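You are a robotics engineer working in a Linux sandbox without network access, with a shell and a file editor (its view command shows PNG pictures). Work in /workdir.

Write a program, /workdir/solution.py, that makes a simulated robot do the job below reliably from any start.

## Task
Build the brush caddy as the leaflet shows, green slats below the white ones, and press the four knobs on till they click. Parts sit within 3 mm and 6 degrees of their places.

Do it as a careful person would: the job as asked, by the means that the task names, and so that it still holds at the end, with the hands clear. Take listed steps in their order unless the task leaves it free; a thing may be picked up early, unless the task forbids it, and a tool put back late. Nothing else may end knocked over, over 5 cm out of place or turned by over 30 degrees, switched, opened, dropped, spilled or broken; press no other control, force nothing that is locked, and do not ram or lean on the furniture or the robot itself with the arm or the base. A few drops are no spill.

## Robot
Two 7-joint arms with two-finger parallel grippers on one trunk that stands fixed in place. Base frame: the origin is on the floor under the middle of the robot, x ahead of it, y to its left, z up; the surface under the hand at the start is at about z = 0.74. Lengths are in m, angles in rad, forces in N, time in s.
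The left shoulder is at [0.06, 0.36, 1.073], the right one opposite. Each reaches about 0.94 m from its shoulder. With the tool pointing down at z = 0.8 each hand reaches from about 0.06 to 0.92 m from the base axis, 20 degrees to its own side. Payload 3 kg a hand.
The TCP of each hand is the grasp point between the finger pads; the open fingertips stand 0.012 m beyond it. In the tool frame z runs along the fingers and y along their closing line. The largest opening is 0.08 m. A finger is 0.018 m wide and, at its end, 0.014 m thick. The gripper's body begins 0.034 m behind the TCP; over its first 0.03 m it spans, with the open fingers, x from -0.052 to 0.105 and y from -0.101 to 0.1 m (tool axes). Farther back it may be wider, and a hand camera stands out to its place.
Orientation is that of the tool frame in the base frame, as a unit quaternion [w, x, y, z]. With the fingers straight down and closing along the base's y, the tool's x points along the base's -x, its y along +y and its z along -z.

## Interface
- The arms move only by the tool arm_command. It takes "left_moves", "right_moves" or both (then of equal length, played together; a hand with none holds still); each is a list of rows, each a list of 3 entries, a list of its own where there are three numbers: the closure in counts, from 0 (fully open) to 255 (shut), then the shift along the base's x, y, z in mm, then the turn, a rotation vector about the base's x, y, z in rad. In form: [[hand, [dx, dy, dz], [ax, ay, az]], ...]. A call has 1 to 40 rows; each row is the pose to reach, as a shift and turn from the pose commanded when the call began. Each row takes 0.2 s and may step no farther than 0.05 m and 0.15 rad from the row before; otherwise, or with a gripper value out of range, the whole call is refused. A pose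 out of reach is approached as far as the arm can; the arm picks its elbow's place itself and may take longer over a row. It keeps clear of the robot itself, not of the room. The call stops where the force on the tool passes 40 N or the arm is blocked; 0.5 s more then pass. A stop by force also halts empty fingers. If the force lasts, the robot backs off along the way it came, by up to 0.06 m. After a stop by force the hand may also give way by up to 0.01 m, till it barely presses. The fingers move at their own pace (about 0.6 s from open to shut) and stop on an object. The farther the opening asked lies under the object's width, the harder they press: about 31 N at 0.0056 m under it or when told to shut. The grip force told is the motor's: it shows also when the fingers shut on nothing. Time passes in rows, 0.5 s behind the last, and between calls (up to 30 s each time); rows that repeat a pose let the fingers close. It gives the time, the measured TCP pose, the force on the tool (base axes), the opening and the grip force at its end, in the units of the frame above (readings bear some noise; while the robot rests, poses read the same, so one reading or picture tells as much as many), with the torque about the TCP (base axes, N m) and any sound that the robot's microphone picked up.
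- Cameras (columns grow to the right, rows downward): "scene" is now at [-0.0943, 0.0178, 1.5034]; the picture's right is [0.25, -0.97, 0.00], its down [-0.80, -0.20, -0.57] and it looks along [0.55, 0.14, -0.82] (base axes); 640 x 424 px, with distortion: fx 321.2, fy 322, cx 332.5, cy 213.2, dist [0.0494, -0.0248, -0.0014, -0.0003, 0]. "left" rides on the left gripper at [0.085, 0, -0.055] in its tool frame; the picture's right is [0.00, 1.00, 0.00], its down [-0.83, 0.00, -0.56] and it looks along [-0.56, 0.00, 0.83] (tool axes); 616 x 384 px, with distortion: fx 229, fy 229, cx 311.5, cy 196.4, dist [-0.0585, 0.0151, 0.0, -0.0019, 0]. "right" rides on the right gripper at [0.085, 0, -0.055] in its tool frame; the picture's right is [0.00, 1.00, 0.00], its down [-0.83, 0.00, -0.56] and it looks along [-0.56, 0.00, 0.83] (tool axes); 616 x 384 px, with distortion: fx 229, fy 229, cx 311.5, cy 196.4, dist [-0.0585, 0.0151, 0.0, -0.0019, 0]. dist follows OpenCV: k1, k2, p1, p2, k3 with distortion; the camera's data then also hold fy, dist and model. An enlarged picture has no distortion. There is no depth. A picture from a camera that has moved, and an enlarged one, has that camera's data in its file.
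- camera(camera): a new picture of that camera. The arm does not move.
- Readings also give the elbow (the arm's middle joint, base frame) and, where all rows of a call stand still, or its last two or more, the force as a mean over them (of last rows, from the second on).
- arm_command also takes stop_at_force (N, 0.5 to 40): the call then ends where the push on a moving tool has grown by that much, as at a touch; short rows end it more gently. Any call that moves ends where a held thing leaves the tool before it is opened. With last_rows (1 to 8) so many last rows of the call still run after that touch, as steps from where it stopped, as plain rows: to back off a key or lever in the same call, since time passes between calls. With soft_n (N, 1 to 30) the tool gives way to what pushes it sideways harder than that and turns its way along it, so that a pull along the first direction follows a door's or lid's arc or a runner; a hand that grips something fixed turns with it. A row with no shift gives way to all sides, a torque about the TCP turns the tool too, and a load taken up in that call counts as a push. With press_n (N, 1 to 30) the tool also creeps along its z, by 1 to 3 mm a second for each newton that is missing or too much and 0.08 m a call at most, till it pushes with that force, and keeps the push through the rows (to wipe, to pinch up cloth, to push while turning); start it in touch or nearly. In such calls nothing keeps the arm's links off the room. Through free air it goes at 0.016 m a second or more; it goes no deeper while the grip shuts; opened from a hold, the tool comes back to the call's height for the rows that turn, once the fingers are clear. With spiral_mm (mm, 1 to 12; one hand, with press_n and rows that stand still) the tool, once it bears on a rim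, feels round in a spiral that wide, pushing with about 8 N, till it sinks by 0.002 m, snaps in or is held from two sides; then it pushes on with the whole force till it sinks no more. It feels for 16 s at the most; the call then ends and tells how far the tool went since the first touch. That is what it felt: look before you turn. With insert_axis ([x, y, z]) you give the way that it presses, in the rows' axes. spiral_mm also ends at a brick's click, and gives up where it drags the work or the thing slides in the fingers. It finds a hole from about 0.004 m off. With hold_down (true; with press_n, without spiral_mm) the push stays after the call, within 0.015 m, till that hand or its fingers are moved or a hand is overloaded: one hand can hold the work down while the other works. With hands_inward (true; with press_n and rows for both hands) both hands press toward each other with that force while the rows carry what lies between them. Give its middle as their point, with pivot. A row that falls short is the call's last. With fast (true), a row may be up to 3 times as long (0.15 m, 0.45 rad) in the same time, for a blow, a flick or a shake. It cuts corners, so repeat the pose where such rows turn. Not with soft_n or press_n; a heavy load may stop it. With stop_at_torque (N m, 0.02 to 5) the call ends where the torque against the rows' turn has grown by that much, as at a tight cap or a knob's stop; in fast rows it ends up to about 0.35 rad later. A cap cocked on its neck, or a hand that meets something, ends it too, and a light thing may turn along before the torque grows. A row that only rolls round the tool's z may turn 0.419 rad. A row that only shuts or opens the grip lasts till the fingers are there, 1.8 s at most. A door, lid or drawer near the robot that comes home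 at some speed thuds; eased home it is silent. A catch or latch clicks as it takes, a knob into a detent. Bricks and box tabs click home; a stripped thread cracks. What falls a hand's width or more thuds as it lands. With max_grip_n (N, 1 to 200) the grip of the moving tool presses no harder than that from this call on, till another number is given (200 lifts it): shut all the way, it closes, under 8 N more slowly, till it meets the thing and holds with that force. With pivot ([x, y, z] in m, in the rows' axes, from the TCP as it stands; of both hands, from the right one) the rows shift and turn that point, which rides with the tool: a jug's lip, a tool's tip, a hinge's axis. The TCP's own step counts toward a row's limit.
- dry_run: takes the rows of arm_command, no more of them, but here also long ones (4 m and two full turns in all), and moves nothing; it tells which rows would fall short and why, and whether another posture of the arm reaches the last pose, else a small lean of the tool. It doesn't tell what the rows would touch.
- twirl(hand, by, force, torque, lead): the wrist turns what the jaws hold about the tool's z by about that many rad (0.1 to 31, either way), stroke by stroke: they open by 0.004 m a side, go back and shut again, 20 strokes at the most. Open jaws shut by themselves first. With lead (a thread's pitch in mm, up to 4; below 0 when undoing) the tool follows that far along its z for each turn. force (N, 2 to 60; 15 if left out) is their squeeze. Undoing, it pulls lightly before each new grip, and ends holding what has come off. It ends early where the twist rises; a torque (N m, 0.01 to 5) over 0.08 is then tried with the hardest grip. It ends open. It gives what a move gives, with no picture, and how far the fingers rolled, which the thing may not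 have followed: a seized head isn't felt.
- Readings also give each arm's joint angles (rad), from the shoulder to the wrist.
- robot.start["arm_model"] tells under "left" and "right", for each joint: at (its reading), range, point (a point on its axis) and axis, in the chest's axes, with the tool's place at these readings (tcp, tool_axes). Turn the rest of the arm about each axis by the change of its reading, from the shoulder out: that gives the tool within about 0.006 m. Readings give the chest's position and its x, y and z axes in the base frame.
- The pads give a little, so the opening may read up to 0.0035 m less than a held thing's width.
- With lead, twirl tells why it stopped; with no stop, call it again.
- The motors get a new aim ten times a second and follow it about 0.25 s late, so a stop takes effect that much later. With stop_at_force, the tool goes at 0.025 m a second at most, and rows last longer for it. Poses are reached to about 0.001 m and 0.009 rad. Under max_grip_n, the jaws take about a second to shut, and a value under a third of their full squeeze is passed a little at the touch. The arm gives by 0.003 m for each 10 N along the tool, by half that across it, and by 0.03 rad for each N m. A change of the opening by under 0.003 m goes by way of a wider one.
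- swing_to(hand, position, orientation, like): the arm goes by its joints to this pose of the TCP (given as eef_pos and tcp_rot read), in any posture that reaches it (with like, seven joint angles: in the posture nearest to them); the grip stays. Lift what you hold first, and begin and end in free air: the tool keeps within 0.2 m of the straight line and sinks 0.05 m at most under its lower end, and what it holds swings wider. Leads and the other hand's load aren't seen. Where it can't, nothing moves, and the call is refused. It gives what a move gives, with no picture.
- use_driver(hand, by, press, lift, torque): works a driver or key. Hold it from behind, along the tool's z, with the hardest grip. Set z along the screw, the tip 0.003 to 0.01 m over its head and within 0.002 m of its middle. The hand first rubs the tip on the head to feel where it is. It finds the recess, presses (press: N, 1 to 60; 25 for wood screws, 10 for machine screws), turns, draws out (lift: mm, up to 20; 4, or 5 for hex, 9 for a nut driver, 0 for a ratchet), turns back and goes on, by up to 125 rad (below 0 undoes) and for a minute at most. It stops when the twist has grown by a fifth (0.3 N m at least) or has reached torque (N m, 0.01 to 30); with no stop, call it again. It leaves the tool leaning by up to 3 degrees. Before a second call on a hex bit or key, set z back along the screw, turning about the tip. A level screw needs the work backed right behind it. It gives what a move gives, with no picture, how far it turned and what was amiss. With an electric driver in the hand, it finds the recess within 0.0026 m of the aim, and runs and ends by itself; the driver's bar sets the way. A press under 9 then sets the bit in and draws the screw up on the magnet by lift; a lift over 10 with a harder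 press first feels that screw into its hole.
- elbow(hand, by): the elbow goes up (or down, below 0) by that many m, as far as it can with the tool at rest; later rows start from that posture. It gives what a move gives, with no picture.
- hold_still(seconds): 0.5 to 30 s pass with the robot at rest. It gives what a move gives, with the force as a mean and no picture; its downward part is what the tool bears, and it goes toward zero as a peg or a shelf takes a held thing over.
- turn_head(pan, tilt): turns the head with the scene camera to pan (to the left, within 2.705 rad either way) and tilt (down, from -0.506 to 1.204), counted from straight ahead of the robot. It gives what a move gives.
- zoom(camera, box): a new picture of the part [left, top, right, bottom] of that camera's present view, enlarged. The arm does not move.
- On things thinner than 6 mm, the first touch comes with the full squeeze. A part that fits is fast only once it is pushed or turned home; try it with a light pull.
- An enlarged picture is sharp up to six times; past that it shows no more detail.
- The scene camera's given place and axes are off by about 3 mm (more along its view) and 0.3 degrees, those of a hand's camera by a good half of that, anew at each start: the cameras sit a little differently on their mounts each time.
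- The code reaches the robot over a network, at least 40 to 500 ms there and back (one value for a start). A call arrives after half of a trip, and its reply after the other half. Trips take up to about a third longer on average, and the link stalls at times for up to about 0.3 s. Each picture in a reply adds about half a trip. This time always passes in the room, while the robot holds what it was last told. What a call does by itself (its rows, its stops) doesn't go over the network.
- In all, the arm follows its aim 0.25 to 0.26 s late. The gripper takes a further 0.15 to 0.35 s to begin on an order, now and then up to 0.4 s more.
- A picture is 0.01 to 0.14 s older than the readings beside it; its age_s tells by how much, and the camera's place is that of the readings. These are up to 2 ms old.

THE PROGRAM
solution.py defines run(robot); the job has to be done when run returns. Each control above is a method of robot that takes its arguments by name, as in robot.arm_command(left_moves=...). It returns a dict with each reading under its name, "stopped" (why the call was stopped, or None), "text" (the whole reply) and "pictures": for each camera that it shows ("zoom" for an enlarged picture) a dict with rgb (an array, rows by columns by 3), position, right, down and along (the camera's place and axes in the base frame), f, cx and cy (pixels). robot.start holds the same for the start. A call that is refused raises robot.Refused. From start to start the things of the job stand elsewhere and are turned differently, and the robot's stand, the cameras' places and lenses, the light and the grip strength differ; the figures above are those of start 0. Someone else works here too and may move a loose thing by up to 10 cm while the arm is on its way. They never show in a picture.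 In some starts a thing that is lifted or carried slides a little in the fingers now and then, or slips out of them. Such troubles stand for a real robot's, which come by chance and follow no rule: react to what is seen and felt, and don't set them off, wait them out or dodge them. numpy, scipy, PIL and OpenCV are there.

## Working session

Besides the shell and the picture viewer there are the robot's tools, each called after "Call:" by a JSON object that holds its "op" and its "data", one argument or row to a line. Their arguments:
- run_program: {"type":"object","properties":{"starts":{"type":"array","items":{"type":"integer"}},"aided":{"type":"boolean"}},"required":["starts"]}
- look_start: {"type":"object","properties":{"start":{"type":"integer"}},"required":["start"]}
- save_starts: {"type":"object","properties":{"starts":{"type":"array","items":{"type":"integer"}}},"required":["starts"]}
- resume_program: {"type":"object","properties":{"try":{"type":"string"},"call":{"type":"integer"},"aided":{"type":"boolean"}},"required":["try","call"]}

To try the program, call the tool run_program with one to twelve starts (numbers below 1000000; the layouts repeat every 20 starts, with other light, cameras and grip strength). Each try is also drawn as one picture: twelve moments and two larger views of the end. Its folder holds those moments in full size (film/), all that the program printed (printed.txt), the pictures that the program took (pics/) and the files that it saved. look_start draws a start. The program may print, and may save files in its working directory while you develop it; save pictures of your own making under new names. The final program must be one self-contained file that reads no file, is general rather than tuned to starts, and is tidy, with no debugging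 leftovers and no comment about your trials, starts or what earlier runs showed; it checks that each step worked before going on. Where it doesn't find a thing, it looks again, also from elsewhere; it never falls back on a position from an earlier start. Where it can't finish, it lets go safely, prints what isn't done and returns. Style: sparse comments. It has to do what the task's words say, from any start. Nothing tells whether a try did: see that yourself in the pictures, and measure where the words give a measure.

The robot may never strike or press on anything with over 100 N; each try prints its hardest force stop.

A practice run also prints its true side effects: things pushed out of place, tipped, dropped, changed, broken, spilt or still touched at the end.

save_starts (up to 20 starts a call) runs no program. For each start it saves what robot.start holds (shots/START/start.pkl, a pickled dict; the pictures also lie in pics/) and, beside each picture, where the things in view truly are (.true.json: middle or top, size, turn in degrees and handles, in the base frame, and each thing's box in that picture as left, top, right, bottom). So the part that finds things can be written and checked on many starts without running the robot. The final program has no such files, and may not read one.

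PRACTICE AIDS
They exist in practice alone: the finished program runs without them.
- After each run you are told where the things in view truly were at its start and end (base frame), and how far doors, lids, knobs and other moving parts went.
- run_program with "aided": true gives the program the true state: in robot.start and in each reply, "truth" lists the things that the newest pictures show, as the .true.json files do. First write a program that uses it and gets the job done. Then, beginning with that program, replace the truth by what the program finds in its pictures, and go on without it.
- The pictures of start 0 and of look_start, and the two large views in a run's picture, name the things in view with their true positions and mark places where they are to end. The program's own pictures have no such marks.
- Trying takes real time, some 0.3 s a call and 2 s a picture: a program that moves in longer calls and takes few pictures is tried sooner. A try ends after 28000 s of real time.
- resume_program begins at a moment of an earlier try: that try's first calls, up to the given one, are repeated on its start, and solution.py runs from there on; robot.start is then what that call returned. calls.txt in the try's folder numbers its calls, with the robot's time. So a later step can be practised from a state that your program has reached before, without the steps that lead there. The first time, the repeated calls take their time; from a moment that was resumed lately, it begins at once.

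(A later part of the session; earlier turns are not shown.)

```bash
cd /workdir; cat src/60_plan* src/65_drag*
```

```text
# ---------------------------------------------------------------- grips and plans

SPARE = 3.5 * MM
BERTH = 18 * MM
NEVER = 1e6


class Grips:
    """All ways to hold a shape: tool frames in its frame. Grips of one kind differ only by a symmetry."""

    def __init__(self, shape, ways):
        T, width, cost = map(np.array, zip(*ways))
        n = len(shape.same)
        self.shape, self.ways, self.kinds = shape, ways, len(T)
        self.T = (shape.same[:, None] @ T).reshape(-1, 4, 4)
        self.width, self.cost = np.tile(width * MM, n), np.tile(cost, n).astype(float)
        self.kind = np.tile(np.arange(len(T)), n)
        self.give = np.zeros(len(self.T))

    @staticmethod
    def fitting(shape, ways):
        return Grips(shape, [w for w in ways if gripper(w[1] * MM + 2 * SPARE).at(w[0]).gap(shape.hull) > 2 * MM])

    def besides(self, T):
        """These grips with, as the first, one that a hand already has."""
        grips = Grips(self.shape, [(T, self.width[self.nearest(T)] / MM, 0), *self.ways])
        grips.give[grips.kind == 0] = 1.5 * MM
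        return grips

    def nearest(self, T):
        return (np.abs(self.T - T)[:, :3] * [1, 1, 1, 20]).sum((1, 2)).argmin()

    def beside(self, k, others):
        """Clearance between a hand at grip k and a second one that comes to one of the other grips."""
        backs = frame([[0, 0, 0], [0, 0, -0.03]])
        first = Boxes.join([gripper(self.width[k] + 2 * SPARE).at(self.T[k] @ back) for back in backs])
        gap = np.zeros(len(others))
        for w in np.unique(self.width[others]):
            some = self.width[others] == w
            gap[some] = gripper(w + 2 * SPARE).at(self.T[others[some]] @ backs[:, None]).gap(first, 0.015).min(0)
        return gap


def way(basis, x, z, lean, width, cost):
    """A grip from above, closing along y, in the given basis of the part's frame."""
    return basis @ frame([x * MM, 0, z * MM]) @ turn(Y, lean) @ frame(R=DOWN), width, cost + (lean / 25) ** 2


def tips(lean):
    return 12 * np.cos(lean * DEG) + 7 * abs(np.sin(lean * DEG)) + 1.8


def board_grips(shape, basis, reach, height, pitch):
    offsets = np.linspace(-reach, reach, 2 * round(reach / pitch) + 1)
    ways = [way(basis, x, height / 2 - 4, lean, 12, (x / 35) ** 2) for x in offsets for lean in range(-30, 31, 10)]
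    ways += [way(basis, s * (reach + out), height / 2 - 7, s * lean, 12, out / 2)
             for s in (-1, 1) for out in (4, 10) for lean in (0, 15, 40, 50, 60, 68) if out < lean]
    ways += [way(basis, s * (reach + 6), height / 2 - 4, s * lean, 12, (reach / 35) ** 2 + 2) for s in (-1, 1) for lean in (-15, 0)]
    ways += [way(basis @ turn(X, 90), x, tips(lean) - 6, lean, height, (x / 55) ** 2)
             for x in offsets for lean in range(-40, 41, 10)]
    return Grips.fitting(shape, ways)


def post_grips():
    ways = [way(turn(Z, yaw), 0, 35.5, lean, 30, 0) for yaw in range(0, 360, 90) for lean in range(-30, 31, 15)]
    ways += [way(turn(Z, yaw), 0, z, lean, 30, cost - (lean / 25) ** 2) for yaw in range(0, 360, 90) for z in (30, 10)
             for lean, cost in ((45, 4), (-45, 4), (60, 5), (-60, 5), (90, 3), (-90, 3))]
    return Grips.fitting(POST, ways)


def handle_grips():
    ways = [way(np.eye(4), x, 146, lean, 12, (x / 12) ** 2) for x in range(-30, 31, 15) for lean in range(-30, 31, 15)]
    ways += [way(turn(X, side), x, 0, lean, 16.5, 3) for side in (90, -90) for x in (-22, 0, 22) for lean in (-20, 0, 20)]
    return Grips.fitting(HANDLE, [(shifted(T, 143.7 * MM * Z - T[:3, 2] * 8 * MM) if w != 12 else T, w, c) for T, w, c in ways])


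GRIPS = {POST: post_grips(), HANDLE: handle_grips(), RAIL: board_grips(RAIL, turn(X, 90), 60, 30, 10),
         LONG: board_grips(LONG, np.eye(4), 64, 35, 11), SHORT: board_grips(SHORT, np.eye(4), 31, 35, 10),
         KNOB: Grips(KNOB, [way(np.eye(4), 0, tips(lean) - 9, lean, 24, 0) for lean in range(-42, 43, 14)])}


class Slot:
    """A part's place in the floor's frame. entry: how far it slides in; slack: how far it may slide by itself."""

    def __init__(self, shape, colour, place, yaw, entry, slack):
        self.shape, self.colour, self.thing = shape, colour, None
        self.T = frame(np.array(place) * MM) @ turn(Z, yaw)
        self.entry, self.slack = entry * MM, slack * MM

    def __str__(self):
        return str(Thing(self.shape, self.colour, None))


def leaflet_steps():
    corners = [(-PEG_X, -PEG_Y, 0), (PEG_X, -PEG_Y, 90), (PEG_X, PEG_Y, 180), (-PEG_X, PEG_Y, 270)]

    def slats(colour, z):
        return [Slot(shape, colour, (s * x, s * y, z), yaw, POST_TOP - z + 21, POST_TOP - z - 8)
                for shape, x, y, yaw in ((LONG, 0, PEG_Y, 0), (SHORT, PEG_X, 0, 90)) for s in (-1, 1)]

    return [[Slot(POST, "wood", (x, y, DECK + 42.5), yaw, 106, 12) for x, y, yaw in corners],
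            slats("green", DECK + 21), slats("white", DECK + 63),
            [Slot(HANDLE, "wood", (0, 0, 0), 0, POST_TOP, 1)],
            [Slot(RAIL, "green", (s * PEG_X, 0, POST_TOP + 6), 90, 21, 3) for s in (-1, 1)],
            [Slot(KNOB, "white", (x, y, POST_TOP + 21.2), 0, 9, 0) for x, y, _ in corners]]


def tight(gap, least, ample):
    return np.where(gap < least, NEVER, 3 * ramp(gap, ample, least) ** 2)


def obstacles(things, without=()):
    return Boxes.join([hulls(things, without), BASES])


def clearance(tools, opening, room):
    """Free distance round the hand at each pose, the body being given a wider berth than the fingers."""
    body = Boxes.join([WRIST, LENS]).grown(2 * MM).at(tools)
    jaws = fingers(opening).at(tools)
    gap = np.minimum(body.gap(room, 0.01), jaws.gap(room, 0.01))
    gap = np.minimum(gap, body.lowest() - TABLE)
    return np.where(jaws.lowest() < TABLE + 0.8 * MM, -1, gap)


def strain(arm, tools, room):
    """What it costs an arm to be at each pose."""
    if not len(tools):
        return np.zeros(0)
    q, play = arm.solve(tools)
    across = tools[:, 1, 3] * -np.sign(arm.points[0, 1])
    return tight(play, 0.1, 0.4) + tight(limb_room(arm.limbs(q), room), 0, 0.02) + 4 * ramp(across, 0.15, 0.5)


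def access(grips, T, room, spare):
    """What it costs to come to each grip on a part at T from straight above."""
    tools = T @ grips.T
    cost = grips.cost + NEVER * (tools[:, 2, 2] > -0.3)
    for w in np.unique(grips.width):
        some = np.flatnonzero((grips.width == w) & (cost < NEVER))
        if len(some):
            column = shifted(tools[some], np.array([0, 0.02, 0.05, 0.1])[:, None, None] * Z)
            cost[some] += tight(clearance(column, w + 2 * spare, room).min(0) + grips.give[some], 1.2 * MM, 8 * MM)
    return cost


def reached(arms, cost, tools, room, rise):
    some = np.flatnonzero(cost < NEVER)
    out = {h: cost.copy() for h in HANDS}
    for h in HANDS:
        out[h][some] += np.maximum(*(strain(arms[h], shifted(tools[some], Z * up), room) for up in (0, rise)))
    return out


def pick_costs(arms, thing, things):
    """For each hand, the cost of taking the thing by each grip."""
    grips, room = GRIPS[thing.shape], obstacles(things, [thing])
    return reached(arms, access(grips, thing.T, room, SPARE), thing.T @ grips.T, room, 0.1)


class Seating:
    """The cost of putting a part into a slot by each grip, and how far above its seat it is then let go."""

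    def __init__(self, arms, grips, slot, floor, things):
        self.grips, self.slot, room = grips, slot, obstacles(things)
        shorts = np.array([s for s in (0, 3, 6, 10, 14, 19, 24, 32, 42, 52) if s * MM <= slot.slack]) * MM
        costs = np.array([access(self.grips, shifted(floor.T @ slot.T, s * Z), room, 3 * MM) + s / (8 * MM) for s in shorts])
        self.short = shorts[costs.argmin(0)]
        self.cost = reached(arms, costs.min(0), floor.T @ slot.T @ self.grips.T, room, slot.entry + 0.03)
        self.ends = {h: c.reshape(-1, self.grips.kinds).min(0)[self.grips.kind] for h, c in self.cost.items()}

    def grip_like(self, hand, k):
        return np.where(self.grips.kind == self.grips.kind[k], self.cost[hand], np.inf).argmin()


def meeting(arms, shape, held, things):
    """For pairs of grips, one for each hand: the cost of passing the part between them, and its pose then."""
    left, right = held["left"], held["right"]
    middle = (left + right)[:, :3, 3] / 2
    across = unit((left - right)[:, :3, 3] - 0.2 * (left - right)[:, :3, 2])
    ahead = unit(np.cross((left + right)[:, :3, 2] + 0.01 * left[:, :3, 0], across))
    basis = inv(frame(middle, np.stack([ahead, across, np.cross(ahead, across)], -1)))
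    spots = itertools.product((0.34, 0.42, 0.5), (-0.12, 0, 0.12), (0.9, 0.95, 1.0)) if len(left) == 1 else [(0.42, 0, 1.0)]
    grid = np.array([(*p, yaw, pitch) for p in spots for yaw in (-20, 0, 20) for pitch in (0, 20, 40)])
    T = frame(grid[:, :3], Rotation.from_euler("ZY", grid[:, 3:], degrees=True).as_matrix())[:, None] @ basis
    floor, room = next(t for t in things if t.shape is FLOOR), obstacles(things)
    cost = (np.abs(grid[:, 3:]).sum(1) / 80 + (grid[:, 2] - 0.9) * 8 + np.abs(grid[:, 1]) * 2
            + 2 * ramp(np.linalg.norm(grid[:, :2] - floor.T[:2, 3], axis=1), 0.22, 0.08))
    cost = cost[:, None] + tight(shape.hull.at(T).gap(room), 0.025, 0.03)
    limbs = {}
    for back, h in itertools.product((0.09, 0), HANDS):
        tools = (T @ held[h] @ frame([0, 0, -back])).reshape(-1, 4, 4)
        more = tight(gripper(0.05).at(tools).gap(room), 0.025, 0.03) + strain(arms[h], tools, room) / 2
        cost += more.reshape(cost.shape)
        limbs[h] = arms[h].limbs(arms[h].solve(tools)[0])
    cost += tight(limb_gap(*limbs.values()), 0.01, 0.05).reshape(cost.shape)
    return cost.min(0), T[cost.argmin(0), np.arange(len(left))]


def passes(arms, grips, hand, starts, ends, things, many):
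    """The likeliest passes from this hand to the other: their costs and the two grips."""
    usable, pairs = np.flatnonzero(ends < NEVER / 2), []
    for k in np.argsort(starts)[:30]:
        if starts[k] < NEVER / 2 and len(usable):
            cost = starts[k] + ends[usable] + tight(grips.beside(k, usable) + grips.give[k], 4 * MM, 12 * MM) + 6
            cost += 3 * ramp(grips.T[usable, :3, 2] @ grips.T[k, :3, 2], 0, -1)
            pairs += [(cost[j], k, usable[j]) for j in np.argsort(cost)[:many] if cost[j] < NEVER / 2]
    if not pairs:
        return []
    cost, k, j = map(np.array, zip(*sorted(pairs)[:80]))
    cost += meeting(arms, grips.shape, {hand: grips.T[k], OTHER[hand]: grips.T[j]}, things)[0]
    return sorted(p for p in zip(cost, k, j) if p[0] < NEVER / 2)


def relay(arms, grips, hand, starts, ends, things, depth):
    """The cheapest way from a grip of this hand to one that seats the part: its cost and each hand with its grip."""
    other = OTHER[hand]
    k = (starts + ends[hand]).argmin()
    best = starts[k] + ends[hand][k], [(hand, k)]
    if depth and best[0] > starts.min() + ends[other].min() + 8:
        for cost, k, j in passes(arms, grips, hand, starts, ends[other], things, 8)[:1]:
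            best = min(best, (cost, [(hand, k), (other, j)]))
    if depth > 1 and best[0] > NEVER / 2 > ends[hand].min():
        first = {}
        for cost, k, j in passes(arms, grips, hand, starts, grips.cost / 8, things, 40):
            first.setdefault(j, (cost, k))
        middle = np.array([first.get(j, (NEVER,))[0] for j in range(len(starts))])
        for cost, j, last in passes(arms, grips, other, middle, ends[hand], things, 8)[:1]:
            best = cost, [(hand, first[j][1]), (other, j), (hand, last)]
    return best


def cheapest(arms, grips, starts, seatings, things):
    """Of all ways from the given starts (thing, hand, cost by grip) into a slot: (cost, chain, thing, seating) or None."""
    bounds = [(costs.min() + min(e.min() for e in seating.ends.values()), thing, hand, costs, seating)
              for thing, hand, costs in starts for seating in seatings]
    best = None
    for depth in (1, 2):
        for bound, thing, hand, costs, seating in sorted(bounds, key=lambda b: b[0]):
            if bound < (best[0] - 2 if best else NEVER / 2):
                cost, chain = relay(arms, grips, hand, costs, seating.ends, [t for t in things if t is not thing], depth)
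                if cost < (best[0] if best else NEVER / 2):
                    best = cost, chain, thing, seating
        if best:
            return best
    return None


# ---------------------------------------------------------------- sliding a part out of a tight spot

PRESSING = 0.02


def inside(outline, P):
    """Which points lie within a convex outline."""
    edge, to = np.roll(outline, -1, 0) - outline, P[..., None, :2] - outline
    return (edge[:, 0] * to[..., 1] >= edge[:, 1] * to[..., 0]).all(-1)


def level_frame(thing):
    """A level frame on top of a thing, with x along its length."""
    length = thing.T[:3, 2 if thing.shape is POST and abs(thing.T[2, 2]) < 0.7 else 0]
    top = thing.shape.solid.at(thing.T).corners()[0, :, 2].max()
    return frame([*thing.centre()[:2], top], rot(Z * np.arctan2(length[1], length[0])))


def touches(shape):
    """Ways to set the fingertips on a part: tool frames in its level frame, with their costs."""
    reach = 0.55 * shape.radius
    ways = [(turn(Z, yaw), x, lean, cost) for x in (0, -reach, reach) for yaw, cost in
            ((90, 0), (270, 0), (45, 4), (135, 4), (225, 4), (315, 4), (0, 5), (180, 5)) for lean in (0, -15, 15, -28, 28, -42, 42, -53, 53)]
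    tools = [shifted(way(basis, 0, tips(lean) - 1.8, lean, 0, 0)[0], x * X) for basis, x, lean, _ in ways]
    return np.array(tools), np.array([cost + 2 * abs(x) / reach + (lean / 25) ** 2 for _, x, lean, cost in ways])


def strokes(racked):
    steps = np.arange(1, 25)[:, None]
    if racked:
        return nudge(np.array([steps * [s * 2 * MM, 0, 0, 0, 0, 0] for s in (-1, 1)]))
    ways = [(np.cos(a) * 0.01, np.sin(a) * 0.01, 0, 0, 0, spin * DEG) for a in np.arange(16) * np.pi / 8 for spin in (0, -4, 4)]
    return nudge(np.array([steps * w for w in ways + [(0, 0, 0, 0, 0, s * 4 * DEG) for s in (-1, 1)]]))


class Slide:
    """Searches for a few straight strokes, with the fingertips on top of a part, after which it can be taken."""

    def __init__(self, arms, thing, things, outline, coming=()):
        self.arms, self.thing, self.outline = arms, thing, outline
        self.start = level_frame(thing)
        self.part = inv(self.start) @ thing.T
        self.rack = rack_of(thing, things)
        self.room = obstacles(things, [thing])
        self.later = obstacles([*things, *coming], [thing])
        self.walls = obstacles(things, [thing, self.rack])
        self.least = min(4 * MM, thing.hull().gap(self.walls) - 0.5 * MM)
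        self.touches, self.effort = touches(thing.shape)
        self.strokes = strokes(self.rack)
        grips = GRIPS[thing.shape]
        usable = np.flatnonzero(access(grips, thing.T, Boxes.spans(), SPARE) < NEVER / 2)
        if self.rack:
            usable = usable[np.abs(grips.T[usable, 0, 3]) > 0.6 * thing.shape.radius]
        else:
            usable = usable[np.linspace(0, len(usable) - 1, 40).astype(int)]
        self.grips, self.opening = self.part @ grips.T[usable], np.median(grips.width[usable]) + 2 * SPARE

    def handy(self, L):
        """Up to a dozen ways (hand, touch, cost) to bear on the part there."""
        column = shifted(L @ self.touches, np.array([0, 0.03, 0.08])[:, None, None] * Z)
        cost = self.effort + tight(clearance(column, PRESSING, self.room).min(0), 2 * MM, 8 * MM)
        costs = reached(self.arms, cost, L @ self.touches, self.room, 0.08)
        best = np.minimum(*costs.values())
        order = [k for k in np.argsort(best) if best[k] < NEVER / 2]
        return [(min(HANDS, key=lambda h: costs[h][k]), k, best[k]) for k in order[:6] + order[6::len(order) // 6 + 1]]

    def onward(self, cost, L, legs):
        """Where one more stroke can bring the part."""
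        ways, path = self.handy(L), L @ self.strokes
        if not ways:
            return
        free = inside(self.outline, path[..., :3, 3]) & (self.thing.shape.hull.at(path @ self.part).gap(self.walls, 0.005) > self.least)
        if self.rack:
            free &= np.abs(apply(inv(self.rack.T), path[..., :3, 3])[..., 1]) < 0.0235
        free = np.logical_and.accumulate(free, 1)
        roomy = np.zeros(free.shape + (len(ways),), bool)
        roomy[free] = clearance(path[free][:, None] @ self.touches[[k for _, k, _ in ways]], PRESSING, self.room) > 2 * MM
        effort = np.where(np.logical_and.accumulate(roomy, 1), [c for _, _, c in ways], NEVER)
        for i, j in np.argwhere(effort.min(2) < NEVER):
            hand, k, more = ways[effort[i, j].argmin()]
            far, angle = apart(L, path[i, j])
            last = j + 1 == free.shape[1] or effort[i, j + 1].min() >= NEVER
            yield cost + 4 + more / 2 + far / 0.025 + angle * 3, path[i, j], legs + [(hand, self.touches[k], path[i, j])], last or j % 6 == 5

    def takeable(self, nodes):
        """Those of the places where some grip has room, the best first."""
        places = np.array([L for _, L, _, _ in nodes])
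        gaps = clearance(shifted(places[:, None] @ self.grips, np.array([0, 0.04])[:, None, None, None] * Z), self.opening, self.later).min(0)
        cost = [n[0] for n in nodes] + tight(gaps.max(1), 2 * MM, 10 * MM) * 2 + 6 * ramp((gaps > 6 * MM).sum(1), 6, 0)
        return [(cost[k], *nodes[k][1:3]) for k in np.argsort(cost) if cost[k] < NEVER / 2]

    def search(self, works):
        """The cost and the strokes (hand, touch, level frame reached) to a pose that works, or None."""
        def cell(L, size):
            return tuple(np.r_[L[:2, 3] / size, L[:2, 0] * 0.05 / size].round())

        fringe, tried, spread = [(0, self.start, [])], set(), set()
        for _ in range(1 if self.rack else 3):
            nodes = sorted((n for node in fringe for n in self.onward(*node)), key=lambda n: n[0])
            fresh = [n for n in nodes if (key := cell(n[1], 0.002 if self.rack else 0.012)) not in tried and not tried.add(key)]
            for k in range(0, len(fresh), 400):
                for cost, L, legs in self.takeable(fresh[k:k + 400])[:24:3]:
                    reach = [strain(self.arms[hand], (goal @ touch)[None], self.room) for hand, touch, goal in legs]
                    if np.max(reach) < NEVER / 2 and works(L @ self.part):
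                        return cost, legs
            fringe = [n[:3] for n in nodes if n[3] and (key := cell(n[1], 0.03)) not in spread and not spread.add(key)][:50]
        return None
```

```bash
cd /workdir; sed -n 1,300p src/70_job.py
```

```text
# ---------------------------------------------------------------- moving about

PARKED = {h: frame([0.28, 0.56 * SIDE[h], 1.12], DOWN) for h in HANDS}


def look_pose(P, far, yaw, elevation):
    """The tool's pose that has its camera look at a point from that far, in that direction (degrees)."""
    lens = turn(Z, yaw) @ turn(Y, elevation - np.arcsin(CAMERA[2, 2]) / DEG) @ frame(R=DOWN @ CAMERA[:3, :3])
    return shifted(lens, P - far * lens[:3, 2]) @ inv(CAMERA)


def around(things, margin):
    return hulls(things).grown(margin).corners().reshape(-1, 3)


def bearing(v):
    return np.arctan2(v[1], v[0]) / DEG


class Mover:
    """Moves the hands, and what they hold, among the known things."""

    def __init__(self, robot):
        self.rig = Rig(robot)
        self.arms, self.things, self.held = self.rig.arms, [], {}

    def carry(self, stopped=None):
        for hand, (thing, G) in list(self.held.items()):
            thing.T = self.rig.pose(hand) @ G
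            if self.rig.width(hand) < 5 * MM or "left the tool" in (stopped or ""):
                del self.held[hand]
                self.things.remove(thing)
                raise Trouble(f"the {thing} slipped out of the {hand} hand")

    def free(self, hand, path):
        """Free distance round the hand and its load at each pose."""
        other, load = OTHER[hand], [self.held[hand]] if hand in self.held else []
        room = Boxes.join([obstacles(self.things, [t for t, _ in load]), gripper(self.rig.width(other)).at(self.rig.pose(other))])
        body = Boxes.join([gripper(self.rig.width(hand)), *(t.shape.hull.at(G) for t, G in load)]).at(path)
        return np.minimum(body.gap(room), body.lowest() - TABLE)

    def clear_of(self, hand, T, least=0.0, way=Z):
        """The nearest pose from T along that way, at least that far, with free room all round."""
        column = shifted(T, (least + np.arange(0, 0.2, 0.005))[:, None] * way)
        return column[np.argmax(self.free(hand, column) > BERTH)]

    def route(self, hand, goal):
        arm, other = self.arms[hand], OTHER[hand]
        a, b = self.rig.coordinates(hand), arm.coordinates(goal)
        far_limbs = self.arms[other].limbs(np.array([self.rig.read[f"{other}_joint angles"]]))
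        room = obstacles(self.things)
        for via, height in itertools.product((None, (0.42, 0.2), (0.32, 0.42), (0.55, 0.35)), (0, 0.92, 0.98, 1.05, 1.12, 1.2)):
            level = max(height, a[2], b[2]) if height else max(min(a[2], b[2]), min(max(a[2], b[2]), 1.0))
            stops = [np.r_[c[:2], max(c[2], level), c[3:]] for c in (a, b)]
            if via:
                stops.insert(1, np.r_[via[0], via[1] * SIDE[hand], level, 0, 0, 0, (a[6] + b[6]) / 2])
            stops = np.array([a, *stops, b])
            fine = glide(stops, 0.02, 0.08)
            q, play = arm.solve(fine)
            limbs = arm.limbs(q)
            if (play.min() > 0.03 and np.abs(np.diff(q[:, 6])).max(initial=0) < 1 and limb_room(limbs, room).min() > -0.005
                    and limb_gap(limbs, far_limbs).min() > 0 and self.free(hand, fine).min() > BERTH - 5 * MM):
                return glide(stops)
        return None

    def travel(self, hand, goal):
        far, angle = apart(self.rig.pose(hand), goal)
        if far < 0.01 and angle < 0.05:
            return
        self.back_off(hand)
        easy = self.arms[hand].solve(self.rig.pose(hand)[None])[0][0]
        if np.abs(easy - self.rig.read[f"{hand}_joint angles"]).max() > 0.9:
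            note("  elbow before", easy, np.array(self.rig.read[f"{hand}_joint angles"]))
            self.carry(self.rig.call("elbow", hand=hand, by=0.3))
            note("  elbow after", np.array(self.rig.read[f"{hand}_joint angles"]))
        path = self.route(hand, goal)
        if path is None and apart(self.rig.pose(OTHER[hand]), PARKED[OTHER[hand]])[0] > 0.02 and OTHER[hand] not in self.held:
            self.follow_route(OTHER[hand], self.route(OTHER[hand], PARKED[OTHER[hand]]))
            path = self.route(hand, goal)
        self.follow_route(hand, path)

    def follow_route(self, hand, path):
        if path is None:
            raise Trouble(f"the {hand} hand has no free way")
        stopped = self.rig.follow({hand: path})
        self.carry(stopped)
        self.rig.settle()
        self.carry()
        far, angle = apart(self.rig.pose(hand), path[-1])
        note("  travel", hand, len(path), path[-1, :3, 3], "off", far / MM, angle / DEG, "dq", np.abs(self.arms[hand].solve(path[-1:])[0][0] - self.rig.read[f"{hand}_joint angles"]).max())
        if stopped or far > 0.015 or angle > 0.08:
            raise Trouble(f"the {hand} hand did not get through ({stopped})")

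    def ease(self, hand, goal, way=Z, pace=4 * MM, guard=6, tip=np.zeros(3)):
        """A slow move onto a line along that way and on to the goal; tells whether it got there untouched."""
        now = self.rig.pose(hand)
        if apart(now, goal)[1] < 0.7 * DEG:
            goal = frame(goal[:3, 3] + (goal - now)[:3, :3] @ tip, now[:3, :3])
        onto = shifted(goal, way * ((now - goal)[:3, 3] @ way))
        path = np.concatenate([line(now, onto, pace)[:-1], line(onto, goal, pace)])
        stopped = self.rig.follow({hand: path}, soft_n=30, stop_at_force=guard)
        self.carry(stopped)
        return not stopped

    def back_off(self, hand, least=0.0, way=Z):
        T = self.rig.pose(hand)
        if least or self.free(hand, T) < BERTH - 4 * MM:
            if not self.ease(hand, self.clear_of(hand, T, least, way), way, 5 * MM, 12):
                raise Trouble(f"the {hand} hand caught on something")

    def park(self, hand):
        self.travel(hand, PARKED[hand])

    def picture(self, hand, points=None):
        view = self.rig.picture(hand, points)
        self.carry()
        return view

    def glance(self, hand, points, far, yaws, elevation, subject=()):
        """A picture of the points from about one of these directions; None if the hand gets to no such place."""
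        P, other = (points.min(0) + points.max(0)) / 2, OTHER[hand]
        grid = np.array(list(itertools.product(yaws, range(-45, 46, 15), range(-30, 31, 15), (1, 1.3))))
        grid = grid[(elevation + grid[:, 2] > 10) & (elevation + grid[:, 2] < 100)]
        tools = np.array([look_pose(P, far * more, yaw + aside, elevation + up) for yaw, aside, up, more in grid])
        cost = (np.linalg.norm(grid[:, 1:3], axis=1) / 10 + grid[:, 3] * 5 + tight(self.free(hand, tools), 0.025, 0.03)
                + strain(self.arms[hand], tools, obstacles(self.things)))
        far_limbs = self.arms[other].limbs(np.array([self.rig.read[f"{other}_joint angles"]]))
        cost += tight(limb_gap(self.arms[hand].limbs(self.arms[hand].solve(tools)[0]), far_limbs), 0.03, 0.08)
        screen = Boxes.join([hulls(self.things, subject), gripper(self.rig.width(other)).at(self.rig.pose(other))])
        for k in np.flatnonzero(cost < NEVER / 2) if subject else ():
            cost[k] += 12 * screen.hide(points, (tools[k] @ CAMERA)[:3, 3]).mean()
        self.back_off(hand)
        for k in np.argsort(cost)[:8]:
            if cost[k] < NEVER / 2 and self.route(hand, tools[k]) is not None:
                self.travel(hand, tools[k])
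                return self.picture(hand, points)
        return None


# ---------------------------------------------------------------- keeping track of things

class Watcher(Mover):
    """Finds the things and keeps their places up to date."""

    def __init__(self, robot):
        super().__init__(robot)
        self.steps, self.floor, self.outline = leaflet_steps(), None, None

    def caddy(self):
        return [self.floor, *(slot.thing for step in self.steps for slot in step if slot.thing)]

    def loose(self):
        return [t for t in self.things if t.shape in GRIPS and t not in self.caddy()]

    def missing(self, wanted=SETTING + PARTS):
        counts = [(s, c, n - sum((t.shape, t.colour) == (s, c) for t in self.things)) for s, c, n in wanted]
        return [entry for entry in counts if entry[2]]

    def survey(self):
        """Pictures of the whole table from well above it."""
        def go(goals):
            paths = {h: glide(np.array([self.rig.coordinates(h), self.arms[h].coordinates(T)])) for h, T in goals.items()}
            if self.rig.follow(paths):
                raise Trouble("the arms were stopped over the table")

        views = []
        go({h: frame([*self.rig.pose(h)[:2, 3], 1.12], DOWN) for h in HANDS})
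        for x, y in ((0.36, 0.14), (0.62, 0.14), (0.62, -0.14), (0.36, -0.14)):
            go({h: look_pose(np.array([x, y + 0.28 * SIDE[h], 1.17]), 0, 0, 78) for h in HANDS})
            views += [self.picture(h) for h in HANDS]
        go(PARKED)
        return views

    def prepare(self):
        overview = self.survey()
        self.things = identify(overview, SETTING + PARTS, [])
        note("found", len(self.things), min(getattr(t, "fit", 1) for t in self.things))
        self.floor = next(t for t in self.things if t.shape is FLOOR)
        self.outline = cv2.convexHull(around(self.things, 0)[:, :2].astype(np.float32))[:, 0].astype(float)
        views = []
        for hand in HANDS:
            for far, yaw, elevation in ((0.36, 30, 85), (0.19, 10, 60), (0.19, -170, 60), (0.36, -150, 85)):
                views.append(self.glance(hand, around([self.floor], 0.005), far, [yaw * SIDE[hand]], elevation))
            self.park(hand)
        calibrate([v for v in views if v], self.floor, self.things, self.rig.mounts)
        note("calibrated", [bool(v) for v in views], *(delta(np.eye(4), self.rig.mounts[h]) for h in HANDS))
        self.review(overview)

    def review(self, views):
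        """Checks where the loose things are, and finds those that are elsewhere."""
        scan = Scan(views)
        for thing in [t for t in self.things if t.shape is not HOLDER and t not in self.caddy()]:
            start = thing.T
            fit = settle_on(scan.near(thing), thing, self.things, (3, 2, 1.5), 0.005)
            if fit < 0.3 and thing.shape is LEAFLET:
                thing.T = start
            elif fit < 0.3:
                note("  gone", thing, thing.centre(), fit)
                self.things.remove(thing)
        if self.missing():
            found = identify(views, self.missing(), self.things)
            note("  found", *(f"{t} {t.centre().round(3)} {t.T[2, :3].round(1)} {t.fit:.2f};" for t in found))
            self.things += found
            note("  missing", [(s.name, c, n) for s, c, n in self.missing()])

    def spot(self, hand, thing, margin=0.01):
        """Fits a loose thing to a close view."""
        views, start = [self.picture(hand, around([thing], margin))], thing.T
        loose = np.array([0.005, 0.005, 0, 0, 0, 0.2 * (thing.shape is not KNOB)])
        tries = [(start, TIGHT, 0)] + [(start @ turn(Z, yaw), WIDE, 0.02) for yaw in range(0, 360, 90 if thing.shape is POST else 360)]
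        share = best_fit(views, thing, self.things, np.eye(3), loose, tries)
        fit = settle_on(views, thing, self.things, TIGHT[1:], 0.002)
        note("  spot", thing, share, fit, delta(start, thing.T))
        if fit < 0.35:
            thing.T = start
            raise Trouble(f"the {thing} is not where it was")

    def fit_caddy(self, views):
        group, before = self.caddy(), self.floor.T
        refine(views, group, self.things, np.eye(3), np.array([0.003, 0.003, 0, 0, 0, 0.02]))
        edges, colour = support(views, group, self.things, np.eye(3), FLAT)
        note("  caddy", delta(before, self.floor.T), edges, colour)
        if edges < 0.2:
            raise Trouble("the caddy is not where it was")

    def register(self, view):
        """Corrects the place of a view's camera so that it sees the caddy where that is known to be."""
        group = self.caddy()
        known = [t.T for t in group]
        refine([view], group, self.things, np.eye(3), np.array([0.002, 0.002, 0.001, 0.003, 0.003, 0.005]))
        note("  register", delta(known[0], self.floor.T))
        view.told = known[0] @ inv(self.floor.T) @ view.told
        for thing, T in zip(group, known):
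            thing.T = T

    def fit_held(self, views, hand):
        """Finds how the hand holds its part; tells whether the pictures bear that out."""
        thing, before = self.held[hand]
        tool = self.rig.pose(hand)
        loose = np.array([1, 0.5, 1, 0, 0, 0] if thing.shape is KNOB else [4, 0.6, 4, 5, 80, 5]) * MM
        share = best_fit(views, thing, self.things, tool[:3, :3], loose, [(tool @ before, TIGHT, 0), (tool @ before, WIDE, 0.04)])
        first = share
        if share < 0.7:
            slips = itertools.product((-6, 0, 6), [0], (-3, 3, 9), [0], [0] if thing.shape is KNOB else range(-280, 281, 140), [0])
            tries = [(thing.T, (), 0)] + [(tool @ nudge(np.array(d) * MM) @ before, WIDE, 0.1) for d in slips]
            share = best_fit(views, thing, self.things, tool[:3, :3], loose, tries)
        self.held[hand] = thing, inv(tool) @ thing.T
        note("  held", len(views), delta(np.eye(4), self.held[hand][1] @ inv(before)), first, share)
        return share > 0.5


# ---------------------------------------------------------------- handling parts

NUDGES = 0.9 * MM * np.array([(0, 0, 0), (0, 0, 0), (1, 0, 0), (-1, 0, 0), (0, 1, 0), (0, -1, 0),
                              (1, 1, 0), (-1, -1, 0), (1, -1, 0), (-1, 1, 0)])


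class Handler(Watcher):
    def close_on(self, hand, thing, grip, width):
        self.rig.jaws(hand, 0)
        off = inv(self.rig.pose(hand)) @ thing.T @ grip
        note("  closed", self.rig.width(hand) / MM, self.rig.force(hand), delta(np.eye(4), off))
        if not -4.5 * MM < self.rig.width(hand) - width < 2 * MM:
            self.rig.jaws(hand, width + 2 * SPARE)
            raise Trouble(f"the grip on the {thing} failed")
        self.held[hand] = thing, nudge(np.r_[off[:3, 3] * [1, 0, 1], rotvec(off[:3, :3]) * Y]) @ inv(grip)

    def let_go(self, hand, way=Z):
        del self.held[hand]
        self.rig.jaws(hand, self.rig.width(hand) + 7 * MM)
        self.back_off(hand, 0.035, way)

    def hover(self, hand, thing, grip, opening):
        """Brings the hand over a grip on a loose thing; tells whether that lies as the plan took it to."""
        planned = thing.T
        self.park(OTHER[hand])
        self.rig.closure[hand] = counts(opening)
        self.travel(hand, self.clear_of(hand, thing.T @ grip, 0.045))
        self.spot(hand, thing)
        far, angle = apart(planned, thing.T)
        return far < 3 * MM and angle < 6 * DEG

    def pick(self, hand, thing, grip, width):
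        if not self.hover(hand, thing, grip, width + 2 * SPARE):
            return
        if not self.ease(hand, thing.T @ grip):
            raise Trouble(f"something is in the way at the {thing}")
        planned = thing.T
        self.spot(hand, thing, 0.005)
        if apart(planned, thing.T)[1] > 10 * DEG:
            return self.back_off(hand, 0.045)
        if apart(self.rig.pose(hand), thing.T @ grip)[0] > 1.2 * MM:
            self.ease(hand, thing.T @ grip)
        self.close_on(hand, thing, grip, width)
        self.back_off(hand, 0.03)

    def drag(self, thing, part, legs):
        """Slides a part over the table with the fingertips on top of it."""
```

```bash
cd /workdir; sed -n 300,600p src/70_job.py
```

```text
        """Slides a part over the table with the fingertips on top of it."""
        for hand, touch, goal in legs:
            grip = inv(part) @ touch
            if not self.hover(hand, thing, grip, PRESSING):
                return
            for _ in range(7):
                rest = line(thing.T @ inv(part), goal, 5 * MM, 0.04)
                far, angle = apart(thing.T @ inv(part), goal)
                if far < 2.5 * MM and angle < 2 * DEG:
                    break
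                if not self.ease(hand, shifted(thing.T @ grip, 4 * MM * Z)):
                    raise Trouble(f"something is in the way at the {thing}")
                if self.ease(hand, shifted(thing.T @ grip, -4 * MM * Z), pace=1.5 * MM, guard=3):
                    raise Trouble(f"the {thing} is not under the fingers")
                start, path = thing.T, rest[:12] @ part @ inv(thing.T) @ self.rig.pose(hand)
                stopped = self.rig.follow({hand: path}, press_n=3.5, insert_axis=[0, 0, -1])
                note("  stroke", len(path), stopped, self.rig.force(hand), delta(path[-1], self.rig.pose(hand)))
                self.ease(hand, shifted(self.rig.pose(hand), 0.012 * Z), guard=12)
                trail = line(start, rest[:12][-1] @ part, 4 * MM, 0.05)[::-1]
                views = [self.picture(hand, around([Thing(thing.shape, None, T) for T in trail], 0.01))]
                best_fit(views, thing, self.things, np.eye(3), np.array([0.01, 0.01, 0, 0, 0, 0.3]),
                         [(T, (6, *WIDE), 0.005 * k) for k, T in enumerate(trail)])
                fit = settle_on(views, thing, self.things, TIGHT, 0.002)
                note("  dragged", fit, delta(trail[0], thing.T))
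                if stopped or fit < 0.35:
                    raise Trouble(f"the {thing} did not slide as it should")
            self.back_off(hand, 0.03)

    def set_down(self, hand, coming=()):
        """Puts the held part on a roomy place of the table."""
        thing, G = self.held[hand]
        shape, room = thing.shape, obstacles([*self.things, *coming], [thing])
        rests = np.array([turn(Z, yaw) @ rest @ S for rest, _ in shape.rests for yaw in range(0, 360, 30)
                          for S in shape.same[:1 if shape is KNOB else None]])
        rests = rests[(rests @ inv(G))[:, 2, 2] < -0.3]
        low, high = self.outline.min(0), self.outline.max(0)
        spots = np.stack(np.meshgrid(np.arange(low[0], high[0], 0.025), np.arange(low[1], high[1], 0.025), TABLE), -1).reshape(-1, 3)
        places = shifted(rests[:, None], spots[inside(self.outline, spots)]).reshape(-1, 4, 4)
        places = places[inside(self.outline, apply(places, shape.tips)).all(1)]
        cost = tight(shape.hull.at(places).gap(room), 0.012, 0.03) + np.linalg.norm(places[:, :2, 3] - thing.T[:2, 3], axis=1) * 8
        order = np.argsort(cost)[:3000]
        places, cost = places[order], cost[order]
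        cost += tight(clearance(places @ inv(G), self.rig.width(hand) + 0.01, room), 4 * MM, 10 * MM)
        order = np.argsort(cost)[:600]
        places, cost = places[order], cost[order] + strain(self.arms[hand], places[order] @ inv(G), room)
        self.back_off(hand)
        for k in np.argsort(cost)[:10]:
            above = self.clear_of(hand, places[k] @ inv(G), 0.03)
            if cost[k] < NEVER / 2 and self.route(hand, above) is not None:
                note("SET DOWN", thing, places[k][:3, 3], cost[k])
                self.travel(hand, above)
                self.ease(hand, shifted(places[k] @ inv(G), 4 * MM * Z))
                self.ease(hand, shifted(places[k] @ inv(G), -3 * MM * Z), pace=1.5 * MM, guard=3)
                thing.T = places[k]
                self.let_go(hand)
                return self.spot(hand, thing)
        raise Trouble(f"there is no place to put the {thing} down")

    def hand_over(self, giver, grip, width):
        taker = OTHER[giver]
        thing, G = self.held[giver]
        cost, T = meeting(self.arms, thing.shape, {giver: inv(G)[None], taker: grip[None]}, [t for t in self.things if t is not thing])
        note("  meeting", cost, T[0, :3, 3])
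        if cost[0] > NEVER / 2:
            raise Trouble(f"the hands cannot pass the {thing}")
        self.travel(giver, T[0] @ inv(G))
        self.rig.closure[taker] = counts(width + 2 * SPARE)
        self.travel(taker, self.clear_of(taker, thing.T @ grip, 0.06, -(thing.T @ grip)[:3, 2]))
        for back in (0.03, 0):
            if not self.fit_held([self.picture(taker, around([thing], 0.01))], giver):
                raise Trouble(f"the {thing} does not show in the {giver} hand")
            goal = thing.T @ grip
            if gripper(width + 2 * SPARE).at(goal).gap(gripper(self.rig.width(giver) + 2 * SPARE).at(self.rig.pose(giver))) < 1 * MM:
                return self.back_off(taker, 0.01, -goal[:3, 2])
            if not self.ease(taker, goal @ frame([0, 0, -back]), goal[:3, 2]):
                self.back_off(taker, 0.01, -goal[:3, 2])
                raise Trouble(f"the hands touched while passing the {thing}")
        try:
            self.close_on(taker, thing, grip, width)
        except Trouble:
            self.back_off(taker, 0.01, -goal[:3, 2])
            raise
        self.let_go(giver, -self.rig.pose(giver)[:3, 2])
        self.park(giver)

    def take_aim(self, hand, helped):
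        """Measures the held part and the caddy, if need be also from the side with the other hand's camera."""
        thing, other, views = self.held[hand][0], OTHER[hand], []
        if helped:
            across = bearing(self.rig.pose(hand)[:3, 1])
            points = np.concatenate([apply(thing.T, thing.shape.faces[::5, 0]), around([self.floor], 0.005)[:8]])
            views.append(self.glance(other, points, 0.27, [across, across + 180], 25, self.caddy() + [thing]))
        own = self.picture(hand)
        self.fit_caddy([own])
        views = [view for view in views if view]
        for view in views:
            self.register(view)
        return self.fit_held([own, *views], hand)

    def seat(self, hand, seating):
        slot, j = seating.slot, seating.grip_like(hand, 0)
        thing, planned = self.held[hand][0], inv(seating.grips.T[j])
        self.held[hand] = thing, planned
        short = seating.short[j]

        def tool(height, aside=np.zeros(3)):
            return shifted(self.floor.T @ slot.T @ frame(aside), height * Z) @ inv(self.held[hand][1])

        def lower(height, aside=np.zeros(3), **how):
            tip = apply(self.held[hand][1], slot.shape.foot[None])[0]
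            return self.ease(hand, tool(height, aside), tip=tip, **how)

        def height():
            return (thing.T - self.floor.T @ slot.T)[2, 3]

        self.travel(hand, self.clear_of(hand, tool(slot.entry), 0.015))
        for above in (0.009, 0.004):
            self.take_aim(hand, slot.shape is HANDLE and above > 0.005)
            far, angle = apart(inv(planned), inv(self.held[hand][1]))
            if far > 3 * MM or angle > 4 * DEG:
                return self.back_off(hand)
            lower(slot.entry + above)
        for n, aside in enumerate(NUDGES):
            if n:
                self.ease(hand, shifted(self.rig.pose(hand), 5 * MM * Z), guard=12)
                self.take_aim(hand, n in (2, 6))
                lower(height(), aside)
            note("  aimed", n, delta(tool(height(), aside), self.rig.pose(hand)))
            self.rig.heard = ""
            lower(short or -2 * MM, aside, pace=2.5 * MM, guard=4)
            note("  down", height() / MM, "of", short / MM, self.rig.force(hand), np.array(self.rig.read[f"{hand}_torque"]), self.rig.heard)
            if slot.shape is KNOB and height() < 5 * MM:
                lower(height() - 5 * MM, aside, pace=1 * MM, guard=8 if self.rig.heard else 18)
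                note("  pressed", height() / MM, self.rig.force(hand), self.rig.heard)
                if "snap" in self.rig.heard or "click" in self.rig.heard:
                    break
            elif height() < short + 3 * MM:
                break
        else:
            self.back_off(hand)
            raise Trouble(f"the {thing} does not go in")
        slot.thing, thing.T = thing, self.floor.T @ slot.T
        self.let_go(hand)
        self.check(hand, slot, short)

    def check(self, hand, slot, short):
        view, thing = self.picture(hand), slot.thing
        self.fit_caddy([view])
        home = thing.T
        tries = [(shifted(home, up * Z), TIGHT if up == 0 else WIDE, 0.05 * (up > 0)) for up in np.arange(0, short + 0.006, 0.005)]
        share = best_fit([view], thing, self.things, np.eye(3), np.array([1, 1, 3, 10, 10, 30]) * MM, tries)
        note("  seated", delta(home, thing.T), share)
        thing.T = home


# ---------------------------------------------------------------- the job

class Job(Handler):
    def __init__(self, robot):
        super().__init__(robot)
        self.shunned, self.attempt = [], None

    def doubt(self, hand, tools):
        """An extra cost for poses like those at which this hand has failed."""
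        likeness = [(np.abs(tools - T)[:, :3] * [1, 1, 1, 20]).sum((1, 2)) < 1.2 for h, T in self.shunned if h == hand]
        return 6 * sum(likeness)

    def seatings(self, grips, slots):
        seatings = [Seating(self.arms, grips, slot, self.floor, self.unheld()) for slot in slots if slot.shape is grips.shape]
        return seatings

    def unheld(self):
        return [t for t in self.things if all(t is not held for held, _ in self.held.values())]

    def starts(self, parts, things):
        return [(t, hand, cost + self.doubt(hand, t.T @ GRIPS[t.shape].T))
                for t in parts for hand, cost in pick_costs(self.arms, t, things).items()]

    def go_on(self, slots):
        """The next action with the part in hand."""
        (hand, (thing, G)), = self.held.items()
        grips = GRIPS[thing.shape].besides(inv(G))
        start = np.where(np.arange(len(grips.T)), NEVER, 0)
        plan = cheapest(self.arms, grips, [(thing, hand, start)], self.seatings(grips, slots), self.things)
        note(" ON", plan and (round(plan[0], 1), [h[0] + str(k) for h, k in plan[1]], (plan[3].slot.T[:3, 3] / MM).round()))
        if not plan:
            self.set_down(hand)
        elif len(plan[1]) > 1:
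            k = plan[1][1][1]
            self.hand_over(hand, grips.T[k], grips.width[k])
        else:
            self.seat(hand, plan[3])

    def fetch(self, slots):
        """Takes the handiest part for one of the slots, or else makes one handy."""
        kinds = {slot.shape: [t for t in self.loose() if (t.shape, t.colour) == (slot.shape, slot.colour)] for slot in slots}
        seatings = {shape: self.seatings(GRIPS[shape], slots) for shape in kinds}
        for shape, parts in kinds.items():
            plan = cheapest(self.arms, GRIPS[shape], self.starts(parts, self.things), seatings[shape], self.things)
            if plan:
                note("PLAN", plan[2], plan[2].centre(), plan[0], [h[0] + str(k) for h, k in plan[1]])
                return self.take(plan[2], *plan[1][0])
        for thing in itertools.chain(*kinds.values()):
            if self.slide(thing, lambda t, things: cheapest(self.arms, GRIPS[t.shape], self.starts([t], things), seatings[t.shape], things)):
                return
        raise Trouble(f"there is no way to take a {slots[0]}")

    def take(self, thing, hand, k):
        grips = GRIPS[thing.shape]
        self.attempt = hand, thing.T @ grips.T[k]
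        self.pick(hand, thing, grips.T[k], grips.width[k])
        self.attempt = None

    def slide(self, thing, good, coming=()):
        """Drags a part to a place that is good, if there is one."""
        others = [t for t in [*self.things, *coming] if t is not thing]
        if thing.shape is KNOB:
            return False
        slide = Slide(self.arms, thing, self.things, self.outline, coming)
        found = slide.search(lambda T: good(Thing(thing.shape, thing.colour, T), others))
        note("DRAG", thing, thing.centre(), found and (found[0], [(h, L[:2, 3]) for h, _, L in found[1]]))
        if found:
            self.drag(thing, slide.part, found[1])
        return bool(found)

    def clear_ground(self):
        """Moves those parts aside that the caddy's walls would put out of reach."""
        def takeable(t, things):
            return min(cost.min() for _, _, cost in self.starts([t], things)) < NEVER / 2

        fixed = [t for t in self.things if t not in self.loose() or t.shape is HANDLE]
        for thing in self.loose():
            before = itertools.takewhile(lambda step: all((s.shape, s.colour) != (thing.shape, thing.colour) for s in step), self.steps)
            coming = [Thing(s.shape, s.colour, self.floor.T @ s.T) for step in before for s in step]
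            then = [t for t in fixed if t is not thing and all(t.shape is not c.shape for c in coming)] + coming
            if not coming or takeable(thing, then):
                continue
            if thing.shape is not KNOB and Slide(self.arms, thing, then, self.outline).search(lambda T: True):
                continue
            _, hand, cost = min(self.starts([thing], self.things), key=lambda start: start[2].min())
            note("CLEAR", thing, thing.centre(), cost.min())
            if cost.min() < NEVER / 2:
                self.take(thing, hand, cost.argmin())
                if self.held:
                    self.set_down(hand, coming)
            else:
                self.slide(thing, takeable, coming)

    def recover(self):
        if self.attempt:
            self.shunned.append(self.attempt)
        self.attempt = None
        for hand in sorted(HANDS, key=lambda h: h in self.held):
            if hand in self.held:
                self.set_down(hand)
            self.park(hand)
        views = self.survey()
        self.fit_caddy(Scan(views).near(self.floor))
        self.review(views)

    def build(self):
        self.prepare()
        self.clear_ground()
        troubles, upset = 0, False
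        for step in self.steps:
            while slots := [slot for slot in step if not slot.thing]:
                try:
                    if upset:
                        self.recover()
                    upset = False
                    self.go_on(slots) if self.held else self.fetch(slots)
                except Trouble as trouble:
                    note("TROUBLE", trouble)
                    troubles, upset = troubles + 1, True
                    if troubles > 5:
                        raise
        for hand in HANDS:
            self.park(hand)


def run(robot):
    job = Job(robot)
    try:
        job.build()
        note("DONE")
    except Trouble as trouble:
        note("GAVE UP", trouble)
        print(trouble)
```

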